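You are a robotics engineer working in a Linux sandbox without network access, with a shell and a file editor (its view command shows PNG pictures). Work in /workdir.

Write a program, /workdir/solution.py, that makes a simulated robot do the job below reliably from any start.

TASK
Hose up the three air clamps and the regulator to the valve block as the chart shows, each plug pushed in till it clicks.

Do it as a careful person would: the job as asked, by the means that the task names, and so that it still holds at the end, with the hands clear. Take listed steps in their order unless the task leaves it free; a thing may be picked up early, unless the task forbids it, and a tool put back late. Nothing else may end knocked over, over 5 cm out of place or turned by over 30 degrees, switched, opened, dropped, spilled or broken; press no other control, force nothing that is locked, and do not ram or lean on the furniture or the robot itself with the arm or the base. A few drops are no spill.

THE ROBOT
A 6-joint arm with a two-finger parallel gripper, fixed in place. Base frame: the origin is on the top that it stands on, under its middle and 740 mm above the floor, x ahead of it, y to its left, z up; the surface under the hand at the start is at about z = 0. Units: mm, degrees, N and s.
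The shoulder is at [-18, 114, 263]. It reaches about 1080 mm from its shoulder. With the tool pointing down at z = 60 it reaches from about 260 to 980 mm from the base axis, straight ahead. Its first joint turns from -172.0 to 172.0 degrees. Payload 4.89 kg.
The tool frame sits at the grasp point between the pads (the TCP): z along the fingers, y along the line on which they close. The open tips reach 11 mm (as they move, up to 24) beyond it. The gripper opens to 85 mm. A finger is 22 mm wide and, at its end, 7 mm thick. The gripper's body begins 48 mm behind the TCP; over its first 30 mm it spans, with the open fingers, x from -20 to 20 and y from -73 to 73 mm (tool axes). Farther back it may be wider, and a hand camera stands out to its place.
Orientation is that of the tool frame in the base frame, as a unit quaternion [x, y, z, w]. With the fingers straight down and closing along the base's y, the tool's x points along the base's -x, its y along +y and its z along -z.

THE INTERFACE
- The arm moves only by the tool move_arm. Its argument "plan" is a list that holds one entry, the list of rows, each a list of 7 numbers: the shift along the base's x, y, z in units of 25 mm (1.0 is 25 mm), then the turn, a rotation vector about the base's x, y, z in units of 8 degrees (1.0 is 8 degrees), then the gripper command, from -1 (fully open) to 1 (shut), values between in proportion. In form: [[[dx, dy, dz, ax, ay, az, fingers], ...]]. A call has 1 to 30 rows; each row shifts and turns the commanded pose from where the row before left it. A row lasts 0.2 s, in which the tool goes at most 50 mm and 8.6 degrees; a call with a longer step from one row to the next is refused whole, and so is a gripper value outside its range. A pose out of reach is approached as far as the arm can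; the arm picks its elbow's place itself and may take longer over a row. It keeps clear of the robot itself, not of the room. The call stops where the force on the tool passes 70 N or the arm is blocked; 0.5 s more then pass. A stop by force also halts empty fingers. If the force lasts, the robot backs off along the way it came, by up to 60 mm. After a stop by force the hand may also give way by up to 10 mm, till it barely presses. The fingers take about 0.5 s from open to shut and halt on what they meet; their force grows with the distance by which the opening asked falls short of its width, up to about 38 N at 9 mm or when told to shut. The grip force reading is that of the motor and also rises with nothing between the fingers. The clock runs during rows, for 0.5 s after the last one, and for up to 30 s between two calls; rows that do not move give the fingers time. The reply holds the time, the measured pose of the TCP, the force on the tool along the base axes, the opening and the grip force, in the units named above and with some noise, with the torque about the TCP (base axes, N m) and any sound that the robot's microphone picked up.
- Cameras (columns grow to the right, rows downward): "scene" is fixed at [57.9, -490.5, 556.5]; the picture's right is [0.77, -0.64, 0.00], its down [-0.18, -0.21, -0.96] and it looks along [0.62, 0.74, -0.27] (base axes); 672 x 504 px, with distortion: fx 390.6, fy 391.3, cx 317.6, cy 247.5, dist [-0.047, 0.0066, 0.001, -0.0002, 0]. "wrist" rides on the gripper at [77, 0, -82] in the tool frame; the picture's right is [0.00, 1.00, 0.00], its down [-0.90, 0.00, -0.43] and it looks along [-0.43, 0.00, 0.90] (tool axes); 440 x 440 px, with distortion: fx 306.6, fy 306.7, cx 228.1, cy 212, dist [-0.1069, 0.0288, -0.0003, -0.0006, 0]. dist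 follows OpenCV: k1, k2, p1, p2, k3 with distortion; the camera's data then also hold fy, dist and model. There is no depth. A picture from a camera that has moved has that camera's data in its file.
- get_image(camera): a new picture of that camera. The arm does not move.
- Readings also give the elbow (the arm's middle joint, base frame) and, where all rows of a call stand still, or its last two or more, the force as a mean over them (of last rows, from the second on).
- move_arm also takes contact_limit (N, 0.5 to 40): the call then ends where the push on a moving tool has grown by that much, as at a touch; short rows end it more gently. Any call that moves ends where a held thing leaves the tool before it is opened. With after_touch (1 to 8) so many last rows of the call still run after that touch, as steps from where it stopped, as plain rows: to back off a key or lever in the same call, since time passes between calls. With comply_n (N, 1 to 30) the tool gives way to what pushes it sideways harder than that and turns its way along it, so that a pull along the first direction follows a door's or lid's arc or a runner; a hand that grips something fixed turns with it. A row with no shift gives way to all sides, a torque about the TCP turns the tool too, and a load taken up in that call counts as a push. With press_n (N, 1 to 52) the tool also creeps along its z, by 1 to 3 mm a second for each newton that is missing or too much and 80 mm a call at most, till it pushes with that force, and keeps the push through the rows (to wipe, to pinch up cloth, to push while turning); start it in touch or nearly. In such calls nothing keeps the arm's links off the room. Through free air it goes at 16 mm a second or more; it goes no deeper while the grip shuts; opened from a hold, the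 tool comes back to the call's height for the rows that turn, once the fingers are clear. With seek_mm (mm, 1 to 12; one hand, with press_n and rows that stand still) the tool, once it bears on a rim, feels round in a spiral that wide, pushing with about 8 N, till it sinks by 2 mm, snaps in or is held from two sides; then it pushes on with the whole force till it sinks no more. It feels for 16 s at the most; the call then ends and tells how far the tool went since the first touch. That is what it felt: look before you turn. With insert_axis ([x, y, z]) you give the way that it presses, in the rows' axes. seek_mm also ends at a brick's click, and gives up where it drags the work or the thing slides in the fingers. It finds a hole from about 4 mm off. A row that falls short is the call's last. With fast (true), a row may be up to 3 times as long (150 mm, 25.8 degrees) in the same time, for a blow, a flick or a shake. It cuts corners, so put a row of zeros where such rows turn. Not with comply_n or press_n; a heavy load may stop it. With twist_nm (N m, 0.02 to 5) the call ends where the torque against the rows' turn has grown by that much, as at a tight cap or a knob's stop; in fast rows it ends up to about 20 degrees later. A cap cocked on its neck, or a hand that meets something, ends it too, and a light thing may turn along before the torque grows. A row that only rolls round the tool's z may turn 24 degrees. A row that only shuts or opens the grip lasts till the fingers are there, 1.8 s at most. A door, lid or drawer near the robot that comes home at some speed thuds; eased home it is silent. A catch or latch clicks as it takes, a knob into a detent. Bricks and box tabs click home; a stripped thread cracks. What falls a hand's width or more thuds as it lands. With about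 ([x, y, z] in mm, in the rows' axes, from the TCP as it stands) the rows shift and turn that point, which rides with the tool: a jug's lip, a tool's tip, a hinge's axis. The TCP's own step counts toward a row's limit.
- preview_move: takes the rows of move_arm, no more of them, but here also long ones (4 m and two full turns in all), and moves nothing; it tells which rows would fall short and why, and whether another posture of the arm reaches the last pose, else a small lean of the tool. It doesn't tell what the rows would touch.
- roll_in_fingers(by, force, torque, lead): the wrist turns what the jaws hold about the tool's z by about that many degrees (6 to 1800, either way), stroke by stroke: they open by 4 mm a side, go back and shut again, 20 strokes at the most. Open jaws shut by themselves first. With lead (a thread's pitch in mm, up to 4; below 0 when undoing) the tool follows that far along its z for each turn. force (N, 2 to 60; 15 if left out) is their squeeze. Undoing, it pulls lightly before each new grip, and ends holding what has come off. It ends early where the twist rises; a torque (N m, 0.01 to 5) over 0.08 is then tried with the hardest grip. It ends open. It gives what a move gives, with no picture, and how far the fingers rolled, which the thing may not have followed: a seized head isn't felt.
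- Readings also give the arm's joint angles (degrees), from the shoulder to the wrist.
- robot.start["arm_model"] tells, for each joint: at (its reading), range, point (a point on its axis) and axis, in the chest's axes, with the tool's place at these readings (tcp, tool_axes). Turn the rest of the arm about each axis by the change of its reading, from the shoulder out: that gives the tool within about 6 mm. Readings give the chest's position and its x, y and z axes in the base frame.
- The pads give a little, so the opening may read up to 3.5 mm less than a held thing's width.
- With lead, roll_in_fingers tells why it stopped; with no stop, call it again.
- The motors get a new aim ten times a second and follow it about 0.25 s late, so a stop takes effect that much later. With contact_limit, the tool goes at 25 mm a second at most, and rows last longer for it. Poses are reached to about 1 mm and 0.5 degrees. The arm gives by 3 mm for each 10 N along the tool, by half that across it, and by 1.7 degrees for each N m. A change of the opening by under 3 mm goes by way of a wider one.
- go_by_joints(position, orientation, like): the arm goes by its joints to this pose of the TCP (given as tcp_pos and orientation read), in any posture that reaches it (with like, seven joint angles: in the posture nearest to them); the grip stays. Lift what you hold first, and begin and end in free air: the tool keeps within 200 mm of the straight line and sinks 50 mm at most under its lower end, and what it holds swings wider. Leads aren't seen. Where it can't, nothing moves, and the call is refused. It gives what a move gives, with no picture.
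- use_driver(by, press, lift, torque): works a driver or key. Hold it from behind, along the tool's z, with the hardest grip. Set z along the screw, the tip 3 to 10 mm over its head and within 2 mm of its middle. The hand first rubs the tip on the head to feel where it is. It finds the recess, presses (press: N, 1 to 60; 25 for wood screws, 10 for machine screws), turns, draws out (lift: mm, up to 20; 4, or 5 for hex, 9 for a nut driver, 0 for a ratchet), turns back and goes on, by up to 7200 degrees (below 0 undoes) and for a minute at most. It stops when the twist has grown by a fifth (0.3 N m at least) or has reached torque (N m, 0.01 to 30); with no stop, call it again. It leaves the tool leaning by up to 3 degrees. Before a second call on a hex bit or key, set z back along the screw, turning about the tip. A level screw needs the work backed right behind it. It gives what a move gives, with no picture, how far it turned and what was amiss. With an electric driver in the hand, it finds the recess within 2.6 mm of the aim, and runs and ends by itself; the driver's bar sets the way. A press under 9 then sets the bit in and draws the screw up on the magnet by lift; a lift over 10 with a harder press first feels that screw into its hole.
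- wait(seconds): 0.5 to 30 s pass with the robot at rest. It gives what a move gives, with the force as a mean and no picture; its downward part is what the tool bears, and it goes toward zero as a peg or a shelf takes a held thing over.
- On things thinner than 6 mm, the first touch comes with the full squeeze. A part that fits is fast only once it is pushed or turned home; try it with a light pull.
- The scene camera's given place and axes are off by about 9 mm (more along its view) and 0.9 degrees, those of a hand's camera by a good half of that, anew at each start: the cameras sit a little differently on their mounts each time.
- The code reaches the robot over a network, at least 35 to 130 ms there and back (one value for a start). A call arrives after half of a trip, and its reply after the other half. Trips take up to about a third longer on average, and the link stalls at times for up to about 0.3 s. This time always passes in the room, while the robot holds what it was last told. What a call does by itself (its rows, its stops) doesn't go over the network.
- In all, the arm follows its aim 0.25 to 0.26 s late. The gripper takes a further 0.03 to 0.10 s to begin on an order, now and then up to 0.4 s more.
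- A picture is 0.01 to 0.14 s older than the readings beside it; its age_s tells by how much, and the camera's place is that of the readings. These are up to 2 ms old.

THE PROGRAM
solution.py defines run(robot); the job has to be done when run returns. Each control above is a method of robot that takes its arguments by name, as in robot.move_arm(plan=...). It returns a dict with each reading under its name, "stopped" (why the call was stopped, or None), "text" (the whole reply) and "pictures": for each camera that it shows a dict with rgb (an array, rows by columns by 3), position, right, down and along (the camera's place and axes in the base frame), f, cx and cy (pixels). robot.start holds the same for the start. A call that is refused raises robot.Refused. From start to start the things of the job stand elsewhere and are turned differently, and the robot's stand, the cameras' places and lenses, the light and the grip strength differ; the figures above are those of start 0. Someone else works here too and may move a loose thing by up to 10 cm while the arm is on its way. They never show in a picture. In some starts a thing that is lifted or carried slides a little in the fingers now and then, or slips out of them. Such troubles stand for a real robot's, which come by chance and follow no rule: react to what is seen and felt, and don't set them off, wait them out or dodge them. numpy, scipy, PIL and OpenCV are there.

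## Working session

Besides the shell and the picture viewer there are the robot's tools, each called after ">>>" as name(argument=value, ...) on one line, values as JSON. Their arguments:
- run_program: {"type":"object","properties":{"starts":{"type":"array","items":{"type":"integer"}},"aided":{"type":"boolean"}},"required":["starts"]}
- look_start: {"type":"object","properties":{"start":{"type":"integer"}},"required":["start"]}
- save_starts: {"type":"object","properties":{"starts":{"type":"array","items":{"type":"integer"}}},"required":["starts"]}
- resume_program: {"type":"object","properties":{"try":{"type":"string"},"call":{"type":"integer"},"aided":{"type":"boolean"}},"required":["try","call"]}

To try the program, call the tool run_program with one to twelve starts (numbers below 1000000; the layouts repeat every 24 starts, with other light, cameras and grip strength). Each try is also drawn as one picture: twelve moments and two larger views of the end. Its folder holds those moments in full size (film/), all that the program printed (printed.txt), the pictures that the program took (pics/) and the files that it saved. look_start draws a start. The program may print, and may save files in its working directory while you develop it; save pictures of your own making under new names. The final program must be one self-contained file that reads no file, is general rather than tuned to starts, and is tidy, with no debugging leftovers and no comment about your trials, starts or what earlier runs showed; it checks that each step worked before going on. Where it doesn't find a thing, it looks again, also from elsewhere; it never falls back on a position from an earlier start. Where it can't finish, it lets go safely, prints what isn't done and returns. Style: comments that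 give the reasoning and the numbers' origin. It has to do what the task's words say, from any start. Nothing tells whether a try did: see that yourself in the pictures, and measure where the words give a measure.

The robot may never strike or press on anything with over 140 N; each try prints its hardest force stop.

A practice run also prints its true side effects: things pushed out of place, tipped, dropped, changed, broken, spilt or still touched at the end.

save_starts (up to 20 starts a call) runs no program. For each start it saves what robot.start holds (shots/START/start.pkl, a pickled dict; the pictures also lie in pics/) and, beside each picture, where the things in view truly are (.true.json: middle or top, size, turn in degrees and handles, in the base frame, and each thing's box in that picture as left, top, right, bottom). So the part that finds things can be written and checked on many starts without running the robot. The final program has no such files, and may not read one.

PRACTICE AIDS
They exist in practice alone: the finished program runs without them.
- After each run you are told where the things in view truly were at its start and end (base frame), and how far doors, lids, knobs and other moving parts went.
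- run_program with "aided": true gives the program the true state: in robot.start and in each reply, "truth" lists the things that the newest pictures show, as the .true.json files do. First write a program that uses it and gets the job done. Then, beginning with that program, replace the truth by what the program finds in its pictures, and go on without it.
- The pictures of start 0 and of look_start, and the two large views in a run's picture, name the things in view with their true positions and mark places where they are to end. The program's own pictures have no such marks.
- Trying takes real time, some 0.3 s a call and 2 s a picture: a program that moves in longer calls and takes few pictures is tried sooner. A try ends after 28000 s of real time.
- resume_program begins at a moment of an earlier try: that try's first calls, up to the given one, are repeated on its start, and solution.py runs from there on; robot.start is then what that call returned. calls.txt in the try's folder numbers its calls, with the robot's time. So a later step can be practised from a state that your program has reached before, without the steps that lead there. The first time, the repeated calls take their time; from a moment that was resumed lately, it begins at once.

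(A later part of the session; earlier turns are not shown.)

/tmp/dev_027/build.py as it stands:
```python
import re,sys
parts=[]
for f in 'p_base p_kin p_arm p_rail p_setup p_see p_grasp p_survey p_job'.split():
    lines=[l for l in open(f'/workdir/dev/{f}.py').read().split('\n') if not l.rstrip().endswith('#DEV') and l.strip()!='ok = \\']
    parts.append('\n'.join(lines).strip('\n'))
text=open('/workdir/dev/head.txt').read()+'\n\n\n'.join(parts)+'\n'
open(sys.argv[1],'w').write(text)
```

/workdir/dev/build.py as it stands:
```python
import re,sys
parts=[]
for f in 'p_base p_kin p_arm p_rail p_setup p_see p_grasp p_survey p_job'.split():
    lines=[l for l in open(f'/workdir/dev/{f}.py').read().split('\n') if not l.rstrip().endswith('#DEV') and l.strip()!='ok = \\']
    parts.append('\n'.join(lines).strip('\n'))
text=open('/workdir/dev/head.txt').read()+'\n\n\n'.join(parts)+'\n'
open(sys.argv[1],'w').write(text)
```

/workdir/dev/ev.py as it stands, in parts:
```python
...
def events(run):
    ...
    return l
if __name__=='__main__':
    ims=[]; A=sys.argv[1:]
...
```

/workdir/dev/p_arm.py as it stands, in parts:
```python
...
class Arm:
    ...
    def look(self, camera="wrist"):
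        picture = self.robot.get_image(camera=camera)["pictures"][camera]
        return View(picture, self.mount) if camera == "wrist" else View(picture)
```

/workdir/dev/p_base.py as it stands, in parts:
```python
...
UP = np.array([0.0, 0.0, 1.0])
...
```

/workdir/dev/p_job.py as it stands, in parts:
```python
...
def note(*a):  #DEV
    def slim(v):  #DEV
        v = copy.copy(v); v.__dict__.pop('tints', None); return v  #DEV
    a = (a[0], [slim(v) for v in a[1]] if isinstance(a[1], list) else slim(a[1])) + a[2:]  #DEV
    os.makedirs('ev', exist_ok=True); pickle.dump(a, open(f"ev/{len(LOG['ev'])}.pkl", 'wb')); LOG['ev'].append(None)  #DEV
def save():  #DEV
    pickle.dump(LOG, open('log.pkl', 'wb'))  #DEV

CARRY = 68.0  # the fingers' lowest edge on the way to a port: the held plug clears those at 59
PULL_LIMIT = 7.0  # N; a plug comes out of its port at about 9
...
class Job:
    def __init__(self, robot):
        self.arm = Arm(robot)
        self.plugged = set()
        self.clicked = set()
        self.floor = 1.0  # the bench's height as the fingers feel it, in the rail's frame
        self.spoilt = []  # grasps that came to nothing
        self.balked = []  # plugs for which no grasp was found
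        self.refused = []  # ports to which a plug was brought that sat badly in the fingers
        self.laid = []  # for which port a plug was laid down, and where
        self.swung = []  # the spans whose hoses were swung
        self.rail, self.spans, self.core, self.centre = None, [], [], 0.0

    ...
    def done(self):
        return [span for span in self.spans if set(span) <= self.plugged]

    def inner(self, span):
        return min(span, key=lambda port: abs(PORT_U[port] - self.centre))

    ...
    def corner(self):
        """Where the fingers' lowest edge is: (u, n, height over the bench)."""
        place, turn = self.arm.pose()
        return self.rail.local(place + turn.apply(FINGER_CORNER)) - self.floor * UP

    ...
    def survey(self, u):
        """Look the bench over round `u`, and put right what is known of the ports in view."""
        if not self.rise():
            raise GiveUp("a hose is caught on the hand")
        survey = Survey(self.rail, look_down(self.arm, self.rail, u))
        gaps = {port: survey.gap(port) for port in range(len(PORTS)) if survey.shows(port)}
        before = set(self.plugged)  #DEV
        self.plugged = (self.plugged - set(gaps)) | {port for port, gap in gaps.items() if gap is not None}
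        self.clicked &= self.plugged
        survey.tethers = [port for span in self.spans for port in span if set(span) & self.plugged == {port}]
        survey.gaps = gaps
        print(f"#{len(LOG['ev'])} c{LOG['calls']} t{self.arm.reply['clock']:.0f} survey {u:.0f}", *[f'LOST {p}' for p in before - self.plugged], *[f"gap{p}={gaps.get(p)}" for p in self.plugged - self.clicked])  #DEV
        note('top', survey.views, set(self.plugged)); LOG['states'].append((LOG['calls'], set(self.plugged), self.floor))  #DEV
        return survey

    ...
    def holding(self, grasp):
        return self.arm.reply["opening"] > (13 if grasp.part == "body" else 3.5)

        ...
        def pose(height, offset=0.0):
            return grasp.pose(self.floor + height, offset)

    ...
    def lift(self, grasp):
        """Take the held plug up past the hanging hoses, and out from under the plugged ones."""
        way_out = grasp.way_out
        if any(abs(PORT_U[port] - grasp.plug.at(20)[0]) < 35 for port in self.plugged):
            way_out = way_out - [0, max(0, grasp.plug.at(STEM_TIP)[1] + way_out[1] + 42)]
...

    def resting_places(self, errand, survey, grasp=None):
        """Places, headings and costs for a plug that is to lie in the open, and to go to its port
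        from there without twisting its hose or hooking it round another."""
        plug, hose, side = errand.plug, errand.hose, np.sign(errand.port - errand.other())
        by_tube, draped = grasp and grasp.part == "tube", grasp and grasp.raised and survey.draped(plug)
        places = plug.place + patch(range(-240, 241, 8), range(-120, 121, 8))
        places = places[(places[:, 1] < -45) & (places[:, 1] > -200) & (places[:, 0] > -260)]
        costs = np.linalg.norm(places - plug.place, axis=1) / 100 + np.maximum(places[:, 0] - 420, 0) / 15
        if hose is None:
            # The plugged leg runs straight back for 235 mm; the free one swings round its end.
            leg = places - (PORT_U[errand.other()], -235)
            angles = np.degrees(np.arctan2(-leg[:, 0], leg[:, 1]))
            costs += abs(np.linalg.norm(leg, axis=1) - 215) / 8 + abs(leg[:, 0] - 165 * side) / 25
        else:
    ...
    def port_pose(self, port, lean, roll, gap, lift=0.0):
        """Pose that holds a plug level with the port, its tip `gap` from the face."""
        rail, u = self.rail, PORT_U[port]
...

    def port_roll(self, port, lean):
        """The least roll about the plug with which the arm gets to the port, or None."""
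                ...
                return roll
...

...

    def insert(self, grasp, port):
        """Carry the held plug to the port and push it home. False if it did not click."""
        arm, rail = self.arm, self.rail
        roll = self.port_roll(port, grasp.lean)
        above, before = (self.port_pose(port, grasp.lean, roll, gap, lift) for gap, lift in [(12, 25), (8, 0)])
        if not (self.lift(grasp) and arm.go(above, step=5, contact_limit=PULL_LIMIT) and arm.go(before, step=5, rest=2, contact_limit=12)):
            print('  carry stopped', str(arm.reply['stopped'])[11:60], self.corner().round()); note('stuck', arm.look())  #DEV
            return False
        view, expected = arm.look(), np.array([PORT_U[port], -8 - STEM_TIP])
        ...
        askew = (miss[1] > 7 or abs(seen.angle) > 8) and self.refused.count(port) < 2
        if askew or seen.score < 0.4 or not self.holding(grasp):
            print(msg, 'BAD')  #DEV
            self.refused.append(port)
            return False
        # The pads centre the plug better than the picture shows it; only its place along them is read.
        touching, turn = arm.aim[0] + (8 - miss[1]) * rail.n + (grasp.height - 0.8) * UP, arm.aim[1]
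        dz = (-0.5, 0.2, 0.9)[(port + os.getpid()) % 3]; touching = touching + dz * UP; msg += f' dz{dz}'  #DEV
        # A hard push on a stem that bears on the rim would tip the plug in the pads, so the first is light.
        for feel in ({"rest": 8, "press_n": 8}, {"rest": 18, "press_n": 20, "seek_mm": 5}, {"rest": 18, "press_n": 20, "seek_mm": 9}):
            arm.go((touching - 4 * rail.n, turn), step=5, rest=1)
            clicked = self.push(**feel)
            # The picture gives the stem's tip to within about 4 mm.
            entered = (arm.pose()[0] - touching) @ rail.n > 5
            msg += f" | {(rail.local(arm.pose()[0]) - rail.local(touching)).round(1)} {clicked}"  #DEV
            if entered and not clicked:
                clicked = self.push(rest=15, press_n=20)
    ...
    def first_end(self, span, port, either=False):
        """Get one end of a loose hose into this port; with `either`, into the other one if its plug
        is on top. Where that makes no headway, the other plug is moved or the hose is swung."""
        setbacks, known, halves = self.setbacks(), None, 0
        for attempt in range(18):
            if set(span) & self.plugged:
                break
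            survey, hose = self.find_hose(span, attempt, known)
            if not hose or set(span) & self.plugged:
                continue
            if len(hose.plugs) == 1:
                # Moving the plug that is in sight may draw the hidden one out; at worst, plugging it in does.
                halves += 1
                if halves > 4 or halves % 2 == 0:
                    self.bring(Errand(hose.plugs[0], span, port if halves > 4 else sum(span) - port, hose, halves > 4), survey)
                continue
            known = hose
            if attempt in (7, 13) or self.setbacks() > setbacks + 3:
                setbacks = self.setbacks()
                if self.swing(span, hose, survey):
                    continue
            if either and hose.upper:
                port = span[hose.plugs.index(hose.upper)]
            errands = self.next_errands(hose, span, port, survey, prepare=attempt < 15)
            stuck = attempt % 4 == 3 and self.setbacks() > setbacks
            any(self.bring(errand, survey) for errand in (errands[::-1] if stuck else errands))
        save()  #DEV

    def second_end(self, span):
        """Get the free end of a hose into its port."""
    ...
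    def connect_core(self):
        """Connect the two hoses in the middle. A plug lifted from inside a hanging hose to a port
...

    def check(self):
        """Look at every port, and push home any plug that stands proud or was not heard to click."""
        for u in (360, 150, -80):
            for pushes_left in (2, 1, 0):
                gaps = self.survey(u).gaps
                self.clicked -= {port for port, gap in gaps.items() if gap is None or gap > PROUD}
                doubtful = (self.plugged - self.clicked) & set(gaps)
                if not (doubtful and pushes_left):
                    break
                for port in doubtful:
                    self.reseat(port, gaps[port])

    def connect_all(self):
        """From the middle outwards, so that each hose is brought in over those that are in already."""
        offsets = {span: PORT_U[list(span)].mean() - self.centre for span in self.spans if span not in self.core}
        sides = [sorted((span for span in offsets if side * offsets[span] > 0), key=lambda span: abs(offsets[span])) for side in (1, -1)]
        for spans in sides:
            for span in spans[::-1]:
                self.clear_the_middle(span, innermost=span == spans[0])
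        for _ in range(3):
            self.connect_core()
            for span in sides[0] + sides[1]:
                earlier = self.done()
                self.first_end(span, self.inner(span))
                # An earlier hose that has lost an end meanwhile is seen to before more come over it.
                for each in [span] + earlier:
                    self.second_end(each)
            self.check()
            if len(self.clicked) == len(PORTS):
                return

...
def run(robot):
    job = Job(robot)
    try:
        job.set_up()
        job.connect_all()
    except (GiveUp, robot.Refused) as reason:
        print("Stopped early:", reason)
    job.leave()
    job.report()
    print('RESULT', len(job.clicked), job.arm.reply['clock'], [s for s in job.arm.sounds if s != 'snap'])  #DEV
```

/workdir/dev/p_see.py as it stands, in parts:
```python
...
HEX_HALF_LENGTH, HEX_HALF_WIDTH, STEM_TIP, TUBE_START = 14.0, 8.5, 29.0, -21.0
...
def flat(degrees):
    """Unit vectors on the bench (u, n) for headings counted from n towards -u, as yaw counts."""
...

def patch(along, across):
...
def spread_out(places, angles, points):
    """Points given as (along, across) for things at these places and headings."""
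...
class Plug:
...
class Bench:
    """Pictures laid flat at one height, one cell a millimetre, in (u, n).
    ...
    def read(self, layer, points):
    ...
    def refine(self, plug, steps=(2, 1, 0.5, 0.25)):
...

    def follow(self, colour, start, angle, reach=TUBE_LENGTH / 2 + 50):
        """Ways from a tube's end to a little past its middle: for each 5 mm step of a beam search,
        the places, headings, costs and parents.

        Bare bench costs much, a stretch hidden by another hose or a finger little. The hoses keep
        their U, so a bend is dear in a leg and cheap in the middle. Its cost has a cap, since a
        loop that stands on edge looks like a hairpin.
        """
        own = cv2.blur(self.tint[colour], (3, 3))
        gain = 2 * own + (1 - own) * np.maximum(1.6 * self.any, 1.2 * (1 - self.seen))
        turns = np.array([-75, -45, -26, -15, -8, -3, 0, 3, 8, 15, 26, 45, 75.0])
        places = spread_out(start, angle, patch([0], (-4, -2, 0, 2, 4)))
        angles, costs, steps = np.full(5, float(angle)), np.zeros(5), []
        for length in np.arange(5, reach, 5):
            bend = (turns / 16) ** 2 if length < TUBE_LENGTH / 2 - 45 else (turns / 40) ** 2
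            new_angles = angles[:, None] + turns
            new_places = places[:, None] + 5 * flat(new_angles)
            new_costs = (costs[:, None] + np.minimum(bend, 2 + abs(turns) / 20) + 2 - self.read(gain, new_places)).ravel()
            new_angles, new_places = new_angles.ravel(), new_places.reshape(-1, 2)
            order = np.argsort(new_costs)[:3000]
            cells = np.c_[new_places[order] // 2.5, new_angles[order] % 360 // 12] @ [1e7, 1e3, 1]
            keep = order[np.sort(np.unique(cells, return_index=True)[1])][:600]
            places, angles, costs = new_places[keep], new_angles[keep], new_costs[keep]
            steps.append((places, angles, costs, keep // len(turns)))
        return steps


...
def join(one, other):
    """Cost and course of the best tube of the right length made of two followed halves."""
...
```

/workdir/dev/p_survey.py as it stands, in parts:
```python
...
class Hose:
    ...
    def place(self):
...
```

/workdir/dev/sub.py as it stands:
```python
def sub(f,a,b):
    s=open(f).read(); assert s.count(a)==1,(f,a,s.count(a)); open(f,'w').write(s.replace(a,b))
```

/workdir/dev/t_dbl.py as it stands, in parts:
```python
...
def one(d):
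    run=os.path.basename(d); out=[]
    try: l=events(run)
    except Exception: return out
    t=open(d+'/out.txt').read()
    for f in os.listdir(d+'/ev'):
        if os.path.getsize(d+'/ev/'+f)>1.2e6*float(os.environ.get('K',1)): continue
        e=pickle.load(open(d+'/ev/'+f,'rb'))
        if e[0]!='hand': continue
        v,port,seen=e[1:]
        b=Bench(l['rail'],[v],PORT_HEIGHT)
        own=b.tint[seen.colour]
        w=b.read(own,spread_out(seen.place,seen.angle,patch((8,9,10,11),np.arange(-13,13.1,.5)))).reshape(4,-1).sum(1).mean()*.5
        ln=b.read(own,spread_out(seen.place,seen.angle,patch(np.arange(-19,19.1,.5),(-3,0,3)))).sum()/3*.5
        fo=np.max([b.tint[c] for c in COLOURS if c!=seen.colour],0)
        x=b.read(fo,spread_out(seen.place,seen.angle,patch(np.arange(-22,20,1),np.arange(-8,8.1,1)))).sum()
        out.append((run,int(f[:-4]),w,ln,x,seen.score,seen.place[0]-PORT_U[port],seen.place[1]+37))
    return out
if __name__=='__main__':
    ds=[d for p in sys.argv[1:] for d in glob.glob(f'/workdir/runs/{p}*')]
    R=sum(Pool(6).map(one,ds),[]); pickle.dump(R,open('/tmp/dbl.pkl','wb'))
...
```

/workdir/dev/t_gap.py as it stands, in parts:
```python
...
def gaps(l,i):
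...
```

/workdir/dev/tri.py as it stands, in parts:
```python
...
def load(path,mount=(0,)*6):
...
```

View /workdir/dev/m1.png

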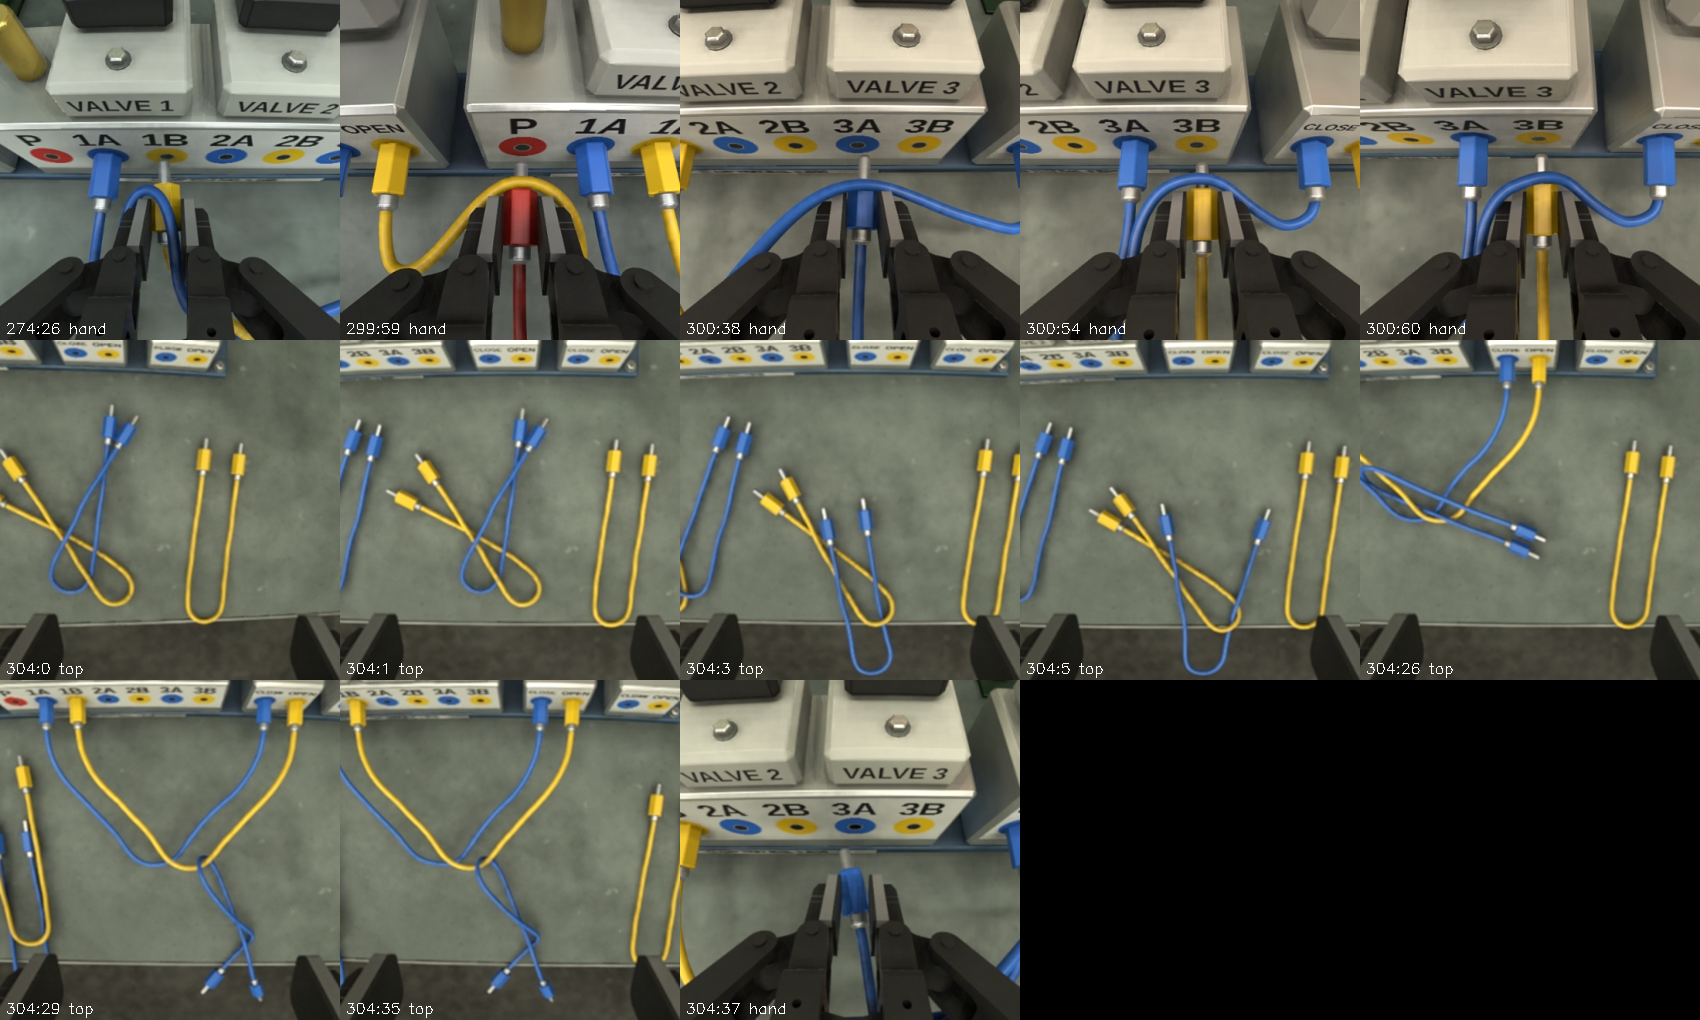

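```bash
cd /workdir/dev; cat > t_nose.py <<'E'
from ev import *
import re
from multiprocessing import Pool
def one(d):
    run=os.path.basename(d); out=[]
    try: l=events(run)
    except Exception: return out
    if not os.path.isdir(d+'/ev'): return out
    lines=[x for x in open(d+'/out.txt') if ' seen [' in x]; k=0
    for i in range(len(l['ev'])):
        f=f'{d}/ev/{i}.pkl'
        if os.path.getsize(f)>1.2e6: continue
        e=pickle.load(open(f,'rb'))
        if e[0]!='hand': continue
        v,port,seen=e[1:]
        b=Bench(l['rail'],[v],PORT_HEIGHT)
        x=max(b.read(t,spread_out(seen.place,seen.angle,patch(range(6,28,2),(-15,-13,-11,0,11,13,15)))).reshape(-1,7).max(0).min() for t in b.tint.values())
        res=re.sub(r'\[.*?\] ','',' | '.join(lines[k].strip().split(' | ')[1:])) if k<len(lines) else '?'; k+=1
        out.append((run,i,round(float(x),2),res))
    return out
if __name__=='__main__':
    ds=[d for p in sys.argv[1:] for d in glob.glob(f'/workdir/runs/{p}*')]
    R=sum(Pool(2).map(one,ds),[]); print(len(R))
    for r in sorted(R,key=lambda r:-r[2])[:22]: print(r)
    print([r for r in R if r[3].endswith('False')])
E
python3 t_nose.py 02 03; ls ../runs | cut -c1-3 | uniq | tr '\n' ' '; df -h /workdir | tail -1
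```

```text
002 004 005 006 007 008 009 010 011 012 013 014 015 016 017 018 019 020 021 022 023 024 025 026 027 028 029 030 031 032 033 034 /dev/vda        252G   15G   67G  19% /multiprocessing.pool.RemoteTraceback: 
"""
Traceback (most recent call last):
  File "/workdir/dev/t_nose.py", line 15, in one
    v,port,seen=e[1:]
    ^^^^^^^^^^^
ValueError: not enough values to unpack (expected 3, got 1)
"""

The above exception was the direct cause of the following exception:

Traceback (most recent call last):
  File "/workdir/dev/t_nose.py", line 23, in <module>
    R=sum(Pool(2).map(one,ds),[]); print(len(R))
          ~~~~~~~~~~~^^^^^^^^
ValueError: not enough values to unpack (expected 3, got 1)
```

```bash
cd /workdir/dev; sed -i "s/if e\[0\]!='hand': continue/if e[0]!='hand' or len(e)<4: continue/" t_nose.py; python3 t_nose.py 025 026 027 028 029 03
```

```text
1164
('028_start207', 52, 1.0, 'False home True')
('034_start300', 38, 1.0, 'False | False | False')
('034_start300', 60, 1.0, 'False | False | False')
('034_start299', 59, 1.0, 'False | False on False home False')
('034_start300', 54, 0.99, 'False | False | False')
('031_start251', 71, 0.96, 'False home False')
('031_start228', 14, 0.76, 'True')
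('033_start274', 18, 0.75, 'True')
('032_start268', 14, 0.75, 'False home True')
('032_start268', 28, 0.73, 'True')
('027_start180', 53, 0.72, 'False | False home False')
('032_start276', 17, 0.72, 'True')
('031_start251', 24, 0.72, 'True')
('034_start296', 24, 0.71, 'False on True')
('034_start299', 18, 0.71, 'False | True')
('033_start271', 14, 0.71, 'False | True')
('027_start180', 57, 0.7, 'False | False home False')
('031_start256', 23, 0.7, 'True')
('027_start172', 11, 0.69, 'False home True')
('028_start203', 18, 0.69, 'True')
('028_start192', 64, 0.69, 'False | True')
('033_start272', 23, 0.69, 'True')
[('025_start161', 29, 0.64, 'False | False | False'), ('027_start172', 48, 0.0, 'False | False home False'), ('027_start185', 136, 0.08, 'False | False | False'), ('027_start180', 45, 0.53, 'False | False home False'), ('027_start180', 49, 0.68, 'False | False home False'), ('027_start180', 53, 0.72, 'False | False home False'), ('027_start180', 57, 0.7, 'False | False home False'), ('027_start190', 40, 0.0, 'False | False home False'), ('028_start208', 112, 0.01, 'False | False | False'), ('028_start192', 88, 0.04, 'False | False | False'), ('034_start300', 18, 0.02, 'False | False | False'), ('034_start300', 38, 1.0, 'False | False | False'), ('034_start300', 54, 0.99, 'False | False | False'), ('034_start300', 60, 1.0, 'False | False | False'), ('034_start208', 58, 0.03, 'False | False on False home False'), ('034_start299', 59, 1.0, 'False | False on False home False'), ('033_start274', 21, 0.06, 'False home False'), ('033_start274', 24, 0.0, 'False home False'), ('033_start274', 36, 0.08, 'False home False'), ('033_start274', 42, 0.0, 'False home False'), ('033_start274', 47, 0.0, 'False home False'), ('033_start274', 57, 0.03, 'False home False'), ('033_start274',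 72, 0.04, 'False home False'), ('032_start266', 58, 0.04, 'False | False home False'), ('031_start251', 71, 0.96, 'False home False'), ('032_start265', 52, 0.12, 'False | False | False')]
```

```bash
cd /workdir/dev; cat > /tmp/e1.py <<'E'
import sys; sys.path.insert(0,'/workdir/dev')
from sub import sub
J='p_job.py'
sub(J,"places = plug.place + patch(range(-240, 241, 8), range(-120, 121, 8))","places = np.maximum(plug.place, (-260, -200)) + patch(range(-240, 241, 8), range(-120, 121, 8))")
t=open(J).read()
a=t.index("    def insert(self, grasp, port):"); b=t.index("        # A hard push on a stem")
t=t[:a]+'''    def offer(self, grasp, port):
        """Carry the held plug to 8 mm before the port and look at it. Returns how far forward
        it sits in the fingers, or None if it did not get there fit to be pushed in."""
        arm, roll = self.arm, self.port_roll(port, grasp.lean)
        above, before = (self.port_pose(port, grasp.lean, roll, gap, lift) for gap, lift in [(12, 25), (8, 0)])
        free = self.lift(grasp)
        for first_time in (True, False):
            if not (free and arm.go(above, step=5, contact_limit=PULL_LIMIT) and arm.go(before, step=5, rest=2, contact_limit=12)):
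                print('  carry stopped', str(arm.reply['stopped'])[11:60], self.corner().round()); note('stuck', arm.look())  #DEV
                return None
            picture = Bench(self.rail, [arm.look()], PORT_HEIGHT)
            seen = picture.refine(Plug(PORT_COLOUR[port], (PORT_U[port], -8 - STEM_TIP), 0))
            note('hand', picture.view, port, seen)  #DEV
            if first_time and port in TEST_SHED: picture.yoked = lambda plug: True  #DEV
            if not (first_time and picture.yoked(seen)):
                break
            # A hanging hose has come along on the plug's nose. It slides off if the nose dips behind where it was picked up.
            level, dipped = (replace(grasp, lean=grasp.lean - dip).pose(self.floor + CARRY + 15, grasp.way_out - 45 * flat(grasp.angle)) for dip in (0, 35))
            free = arm.go(above, level, dipped, level, step=5, contact_limit=PULL_LIMIT)
            print('  SHED!', free)  #DEV
        forward = seen.place[1] + 8 + STEM_TIP
        self.msg = f"  {PORT_NAME[port]} r{roll} seen [{seen.place[0] - PORT_U[port]:.1f} {forward:.1f}] {seen.angle:.0f} s{seen.score:.2f} f{picture.body_length(seen):.1f}"  #DEV
        # Held by its last 7 mm only, a plug swivels out of the pads when it is pushed.
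        askew = (forward > 7 or abs(seen.angle) > 8) and self.refused.count(port) < 2
        # One that rides on a second plug is nearer to the camera, so its 28 mm look like 32.
        if askew or picture.body_length(seen) > 30.5 or seen.score < 0.4 or not self.holding(grasp):
            print(self.msg, 'BAD')  #DEV
            self.refused.append(port)
            return None
        return forward

    def insert(self, grasp, port):
        """Take the held plug to the port and push it home. False if it did not click."""
        arm, rail = self.arm, self.rail
        # The pads centre the plug better than the picture shows it; only its place along them is read.
        forward = self.offer(grasp, port)
        if forward is None:
            return False
        touching, turn = arm.aim[0] + (8 - forward) * rail.n + grasp.height * UP, arm.aim[1]
        msg = self.msg  #DEV
'''+t[b:]
open(J,'w').write(t)
sub(J,"def save():  #DEV","TEST_SHED = (9,) * (os.getpid() % 4 == 0)  #DEV\ndef save():  #DEV")
sub('p_see.py',"    def follow(self, colour,",'''    def body_length(self, plug):
        return self.read(self.tint[plug.colour], spread_out(plug.place, plug.angle, patch(range(-19, 20), (-3, 0, 3)))).sum() / 3

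    def yoked(self, plug):
        """Whether a tube runs right across the plug's front. The rail's blue plate reads 0.76 at most."""
        front = spread_out(plug.place, plug.angle, patch(range(6, 28, 2), (-15, -13, -11, 0, 11, 13, 15)))
        return any(self.read(tint, front).reshape(-1, 7).max(0).min() > 0.87 for tint in self.tint.values())

    def follow(self, colour,''')
sub(J,"        before = set(self.plugged)  #DEV\n        self.plugged = (self.plugged - set(gaps)) | {port for port, gap in gaps.items() if gap is not None}\n",
"        before = self.plugged\n        self.plugged = (before - set(gaps)) | {port for port, gap in gaps.items() if gap is not None}\n        self.lost += len(before - self.plugged)\n")
sub(J,"        self.floor = 1.0 ","        self.lost = 0  # how many plugs have come out again\n        self.floor = 1.0 ")
sub(J,'''            self.connect_core()
            for span in sides[0] + sides[1]:
                earlier = self.done()
                self.first_end(span, self.inner(span))
                # An earlier hose that has lost an end meanwhile is seen to before more come over it.
                for each in [span] + earlier:
                    self.second_end(each)
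''','''            for stage in [self.connect_core] + [partial(self.connect_outer, span) for span in sides[0] + sides[1]]:
                # A hose that has lost an end meanwhile is seen to before more come over it.
                for _ in range(3):
                    lost = self.lost
                    stage()
                    if self.lost == lost:
                        break
''')
sub(J,'''    def check(self):''','''    def connect_outer(self, span):
        earlier = self.done()
        self.first_end(span, self.inner(span))
        for each in [span] + earlier:
            self.second_end(each)

    def check(self):''')
sub(J,"for attempt in range(18):","for attempt in range(23):")
sub(J,"attempt in (7, 13) or","attempt in (7, 13, 19) or")
sub(J,"    except (GiveUp, robot.Refused) as reason:\n","    except Exception as reason:  # whatever it is, the hand still has to let go and get clear\n")
E
python3 /tmp/e1.py; cat head.txt; head -30 p_base.py; cat t_sm2.py
```

```text
"""Hose up the clamps and the regulator to the valve block as the chart shows.

The hand camera finds the ports and reads the chart. Before every plug the bench is looked over
again, so that whatever has slipped or been moved is simply found where it now lies. A plug is
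gripped by its body, carried over the other hoses and pushed in until its click is heard.
Lengths are in mm, angles in degrees, forces in N.
"""
from dataclasses import dataclass, field, replace
from functools import cached_property
from itertools import combinations, product

import numpy as np
import cv2
from scipy import ndimage
from scipy.optimize import least_squares
from scipy.spatial import cKDTree
from scipy.spatial.transform import Rotation

UP = np.array([0.0, 0.0, 1.0])
COLOURS = ("red", "blue", "yellow")


class GiveUp(Exception):
    """The job cannot be carried on."""


def heading(degrees):
    return np.array([np.cos(np.radians(degrees)), np.sin(np.radians(degrees)), 0.0])


def wrap(degrees):
    return (degrees + 180.0) % 360.0 - 180.0


def bearing(vector):
    return np.degrees(np.arctan2(vector[1], vector[0]))

from ev import *
import types, resume, time
for run,i,span in [('028_start203',25,(9,13)),('028_start203',29,(9,13)),('028_start203',55,(1,6)),('028_start203',78,(0,3)),('028_start208',28,(8,12)),('028_start208',29,(8,12)),('028_start209',27,(8,12)),('028_start209',69,(9,13)),('028_start192',73,(2,7)),('028_start192',8,(2,7))]:
    l=events(run); robot=types.SimpleNamespace(start=dict(l['start']))
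    job=resume.job_at(robot,run,plugged=l['ev'][i][2])
    sv=Survey(job.rail,l['ev'][i][1])
    sv.tethers=[port for span in job.spans for port in span if set(span) & job.plugged == {port}]
    hose=min(sv.hoses(PORT_COLOUR[span[0]]),key=lambda h:abs(h.place()[0]-job.lane(span)))
    job.pick=lambda g:None
    hs=[] if hose.course is None else [int(sv.tube_height(hose.plugs[0].colour,hose.course[k:k+10],60.)) for k in range(0,80,10)]
    print(run,i,hose,round(hose.axis),len(hose.plugs)==2 and [(e.plug,e.port,e.plug_in) for e in job.next_errands(hose,span,job.inner(span),sv,True)])
    for pl,port in zip(hose.plugs,span):
        p,a,c=job.resting_places(Errand(pl,span,port,hose,False),sv); k=c.argmin(); print('   ->',p[k].round(),a[k].round(),c[k].round(1),end='')
    print()
```

```bash
cd /workdir/dev; sed -i 's/^from functools import cached_property/from functools import cached_property, partial/' p_base.py; cat > t_len.py <<'E'
from ev import *
for run,i in [('034_start302',13),('034_start302',17),('034_start300',38),('034_start299',59),('034_start274',26),('031_start232',31)]:
    l=events(run); v,port,seen=l['ev'][i][1:]; b=Bench(l['rail'],[v],PORT_HEIGHT); print(run,i,b.body_length(seen),b.yoked(seen))
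E
python3 t_len.py; python3 build.py /tmp/s.py && python3 -m pyflakes /tmp/s.py 2>&1 | head; python3 -c "import ast;ast.parse(open('/tmp/s.py').read())"; cat ../solution.py; cat resume.py | head -40
```

```text
034_start302 13 32.312763 False
034_start302 17 26.995474 False
034_start300 38 26.750673 True
034_start299 59 25.434486 True
034_start274 26 11.995603 False
031_start232 31 28.91134 False
python3.13: No module named pyflakes
import sys, io, traceback, contextlib, importlib; sys.path.insert(0,'/workdir/dev')
import p_job, resume
def run(robot):
    name=open('/workdir/dev/current.txt').read().strip()
    with open('out.txt','w',buffering=1) as f, contextlib.redirect_stdout(f):
        try: importlib.import_module(name).run(resume.Counting(robot))
        except Exception: traceback.print_exc(file=f)
        p_job.save()
    print(open('out.txt').read().splitlines()[-1])
"""Dev only: build a Job in the middle of an earlier try."""
import pickle, glob, types
from p_job import *
import p_job
class Counting:
    def __init__(self, robot, n=0):
        self._r, self.n = robot, n
        self.start, self.Refused = dict(robot.start), robot.Refused
    def __getattr__(self, name):
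        f = getattr(self._r, name)
        def call(**k):
            self.n += 1; p_job.LOG['calls'] = self.n
            return f(**k)
        return call
def job_at(robot, run, plugged=None, call=None, opening=None):
    l = pickle.load(open(glob.glob(f'/workdir/runs/{run}*/log.pkl')[0], 'rb'))
    base = l.get('start') or pickle.load(open(sorted(glob.glob('/workdir/shots/*/start.pkl'))[0], 'rb'))
    for k in ('arm_model', 'chest position'): robot.start[k] = base[k]
    job = Job.__new__(Job)
    job.arm = Arm(robot); job.arm.mount = l['mount']; job.rail = l['rail']
    if opening is not None: job.arm.grip = 1 - 2 * opening / 85
    job.spans = [(0,3),(1,6),(2,7),(4,10),(5,11),(8,12),(9,13)]
    job.floor = 1.0; job.spoilt = []; job.balked = []; job.refused = []; job.laid = []; job.swung = []
    if call is not None:
        st = [s for s in l['states'] if s[0] <= call][-1]; plugged = st[1]; job.floor = st[2]
    job.plugged = set(plugged); job.clicked = set(plugged); job.core = [(4,10),(5,11)]; job.centre = PORT_U[[4,10,5,11]].mean()
    p_job.LOG.update(rail=job.rail, mount=job.arm.mount, start=dict(base, pictures=None))
    return job
```

```bash
cd /workdir/dev; python3 - <<'E'
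from sub import sub
sub('p_job.py','        print("Stopped early:", reason)\n','        print("Stopped early:", reason)\n        import traceback; print(traceback.format_exc())  #DEV\n')
E
python3 -c "import p_job"
```

```text
(no output)
```

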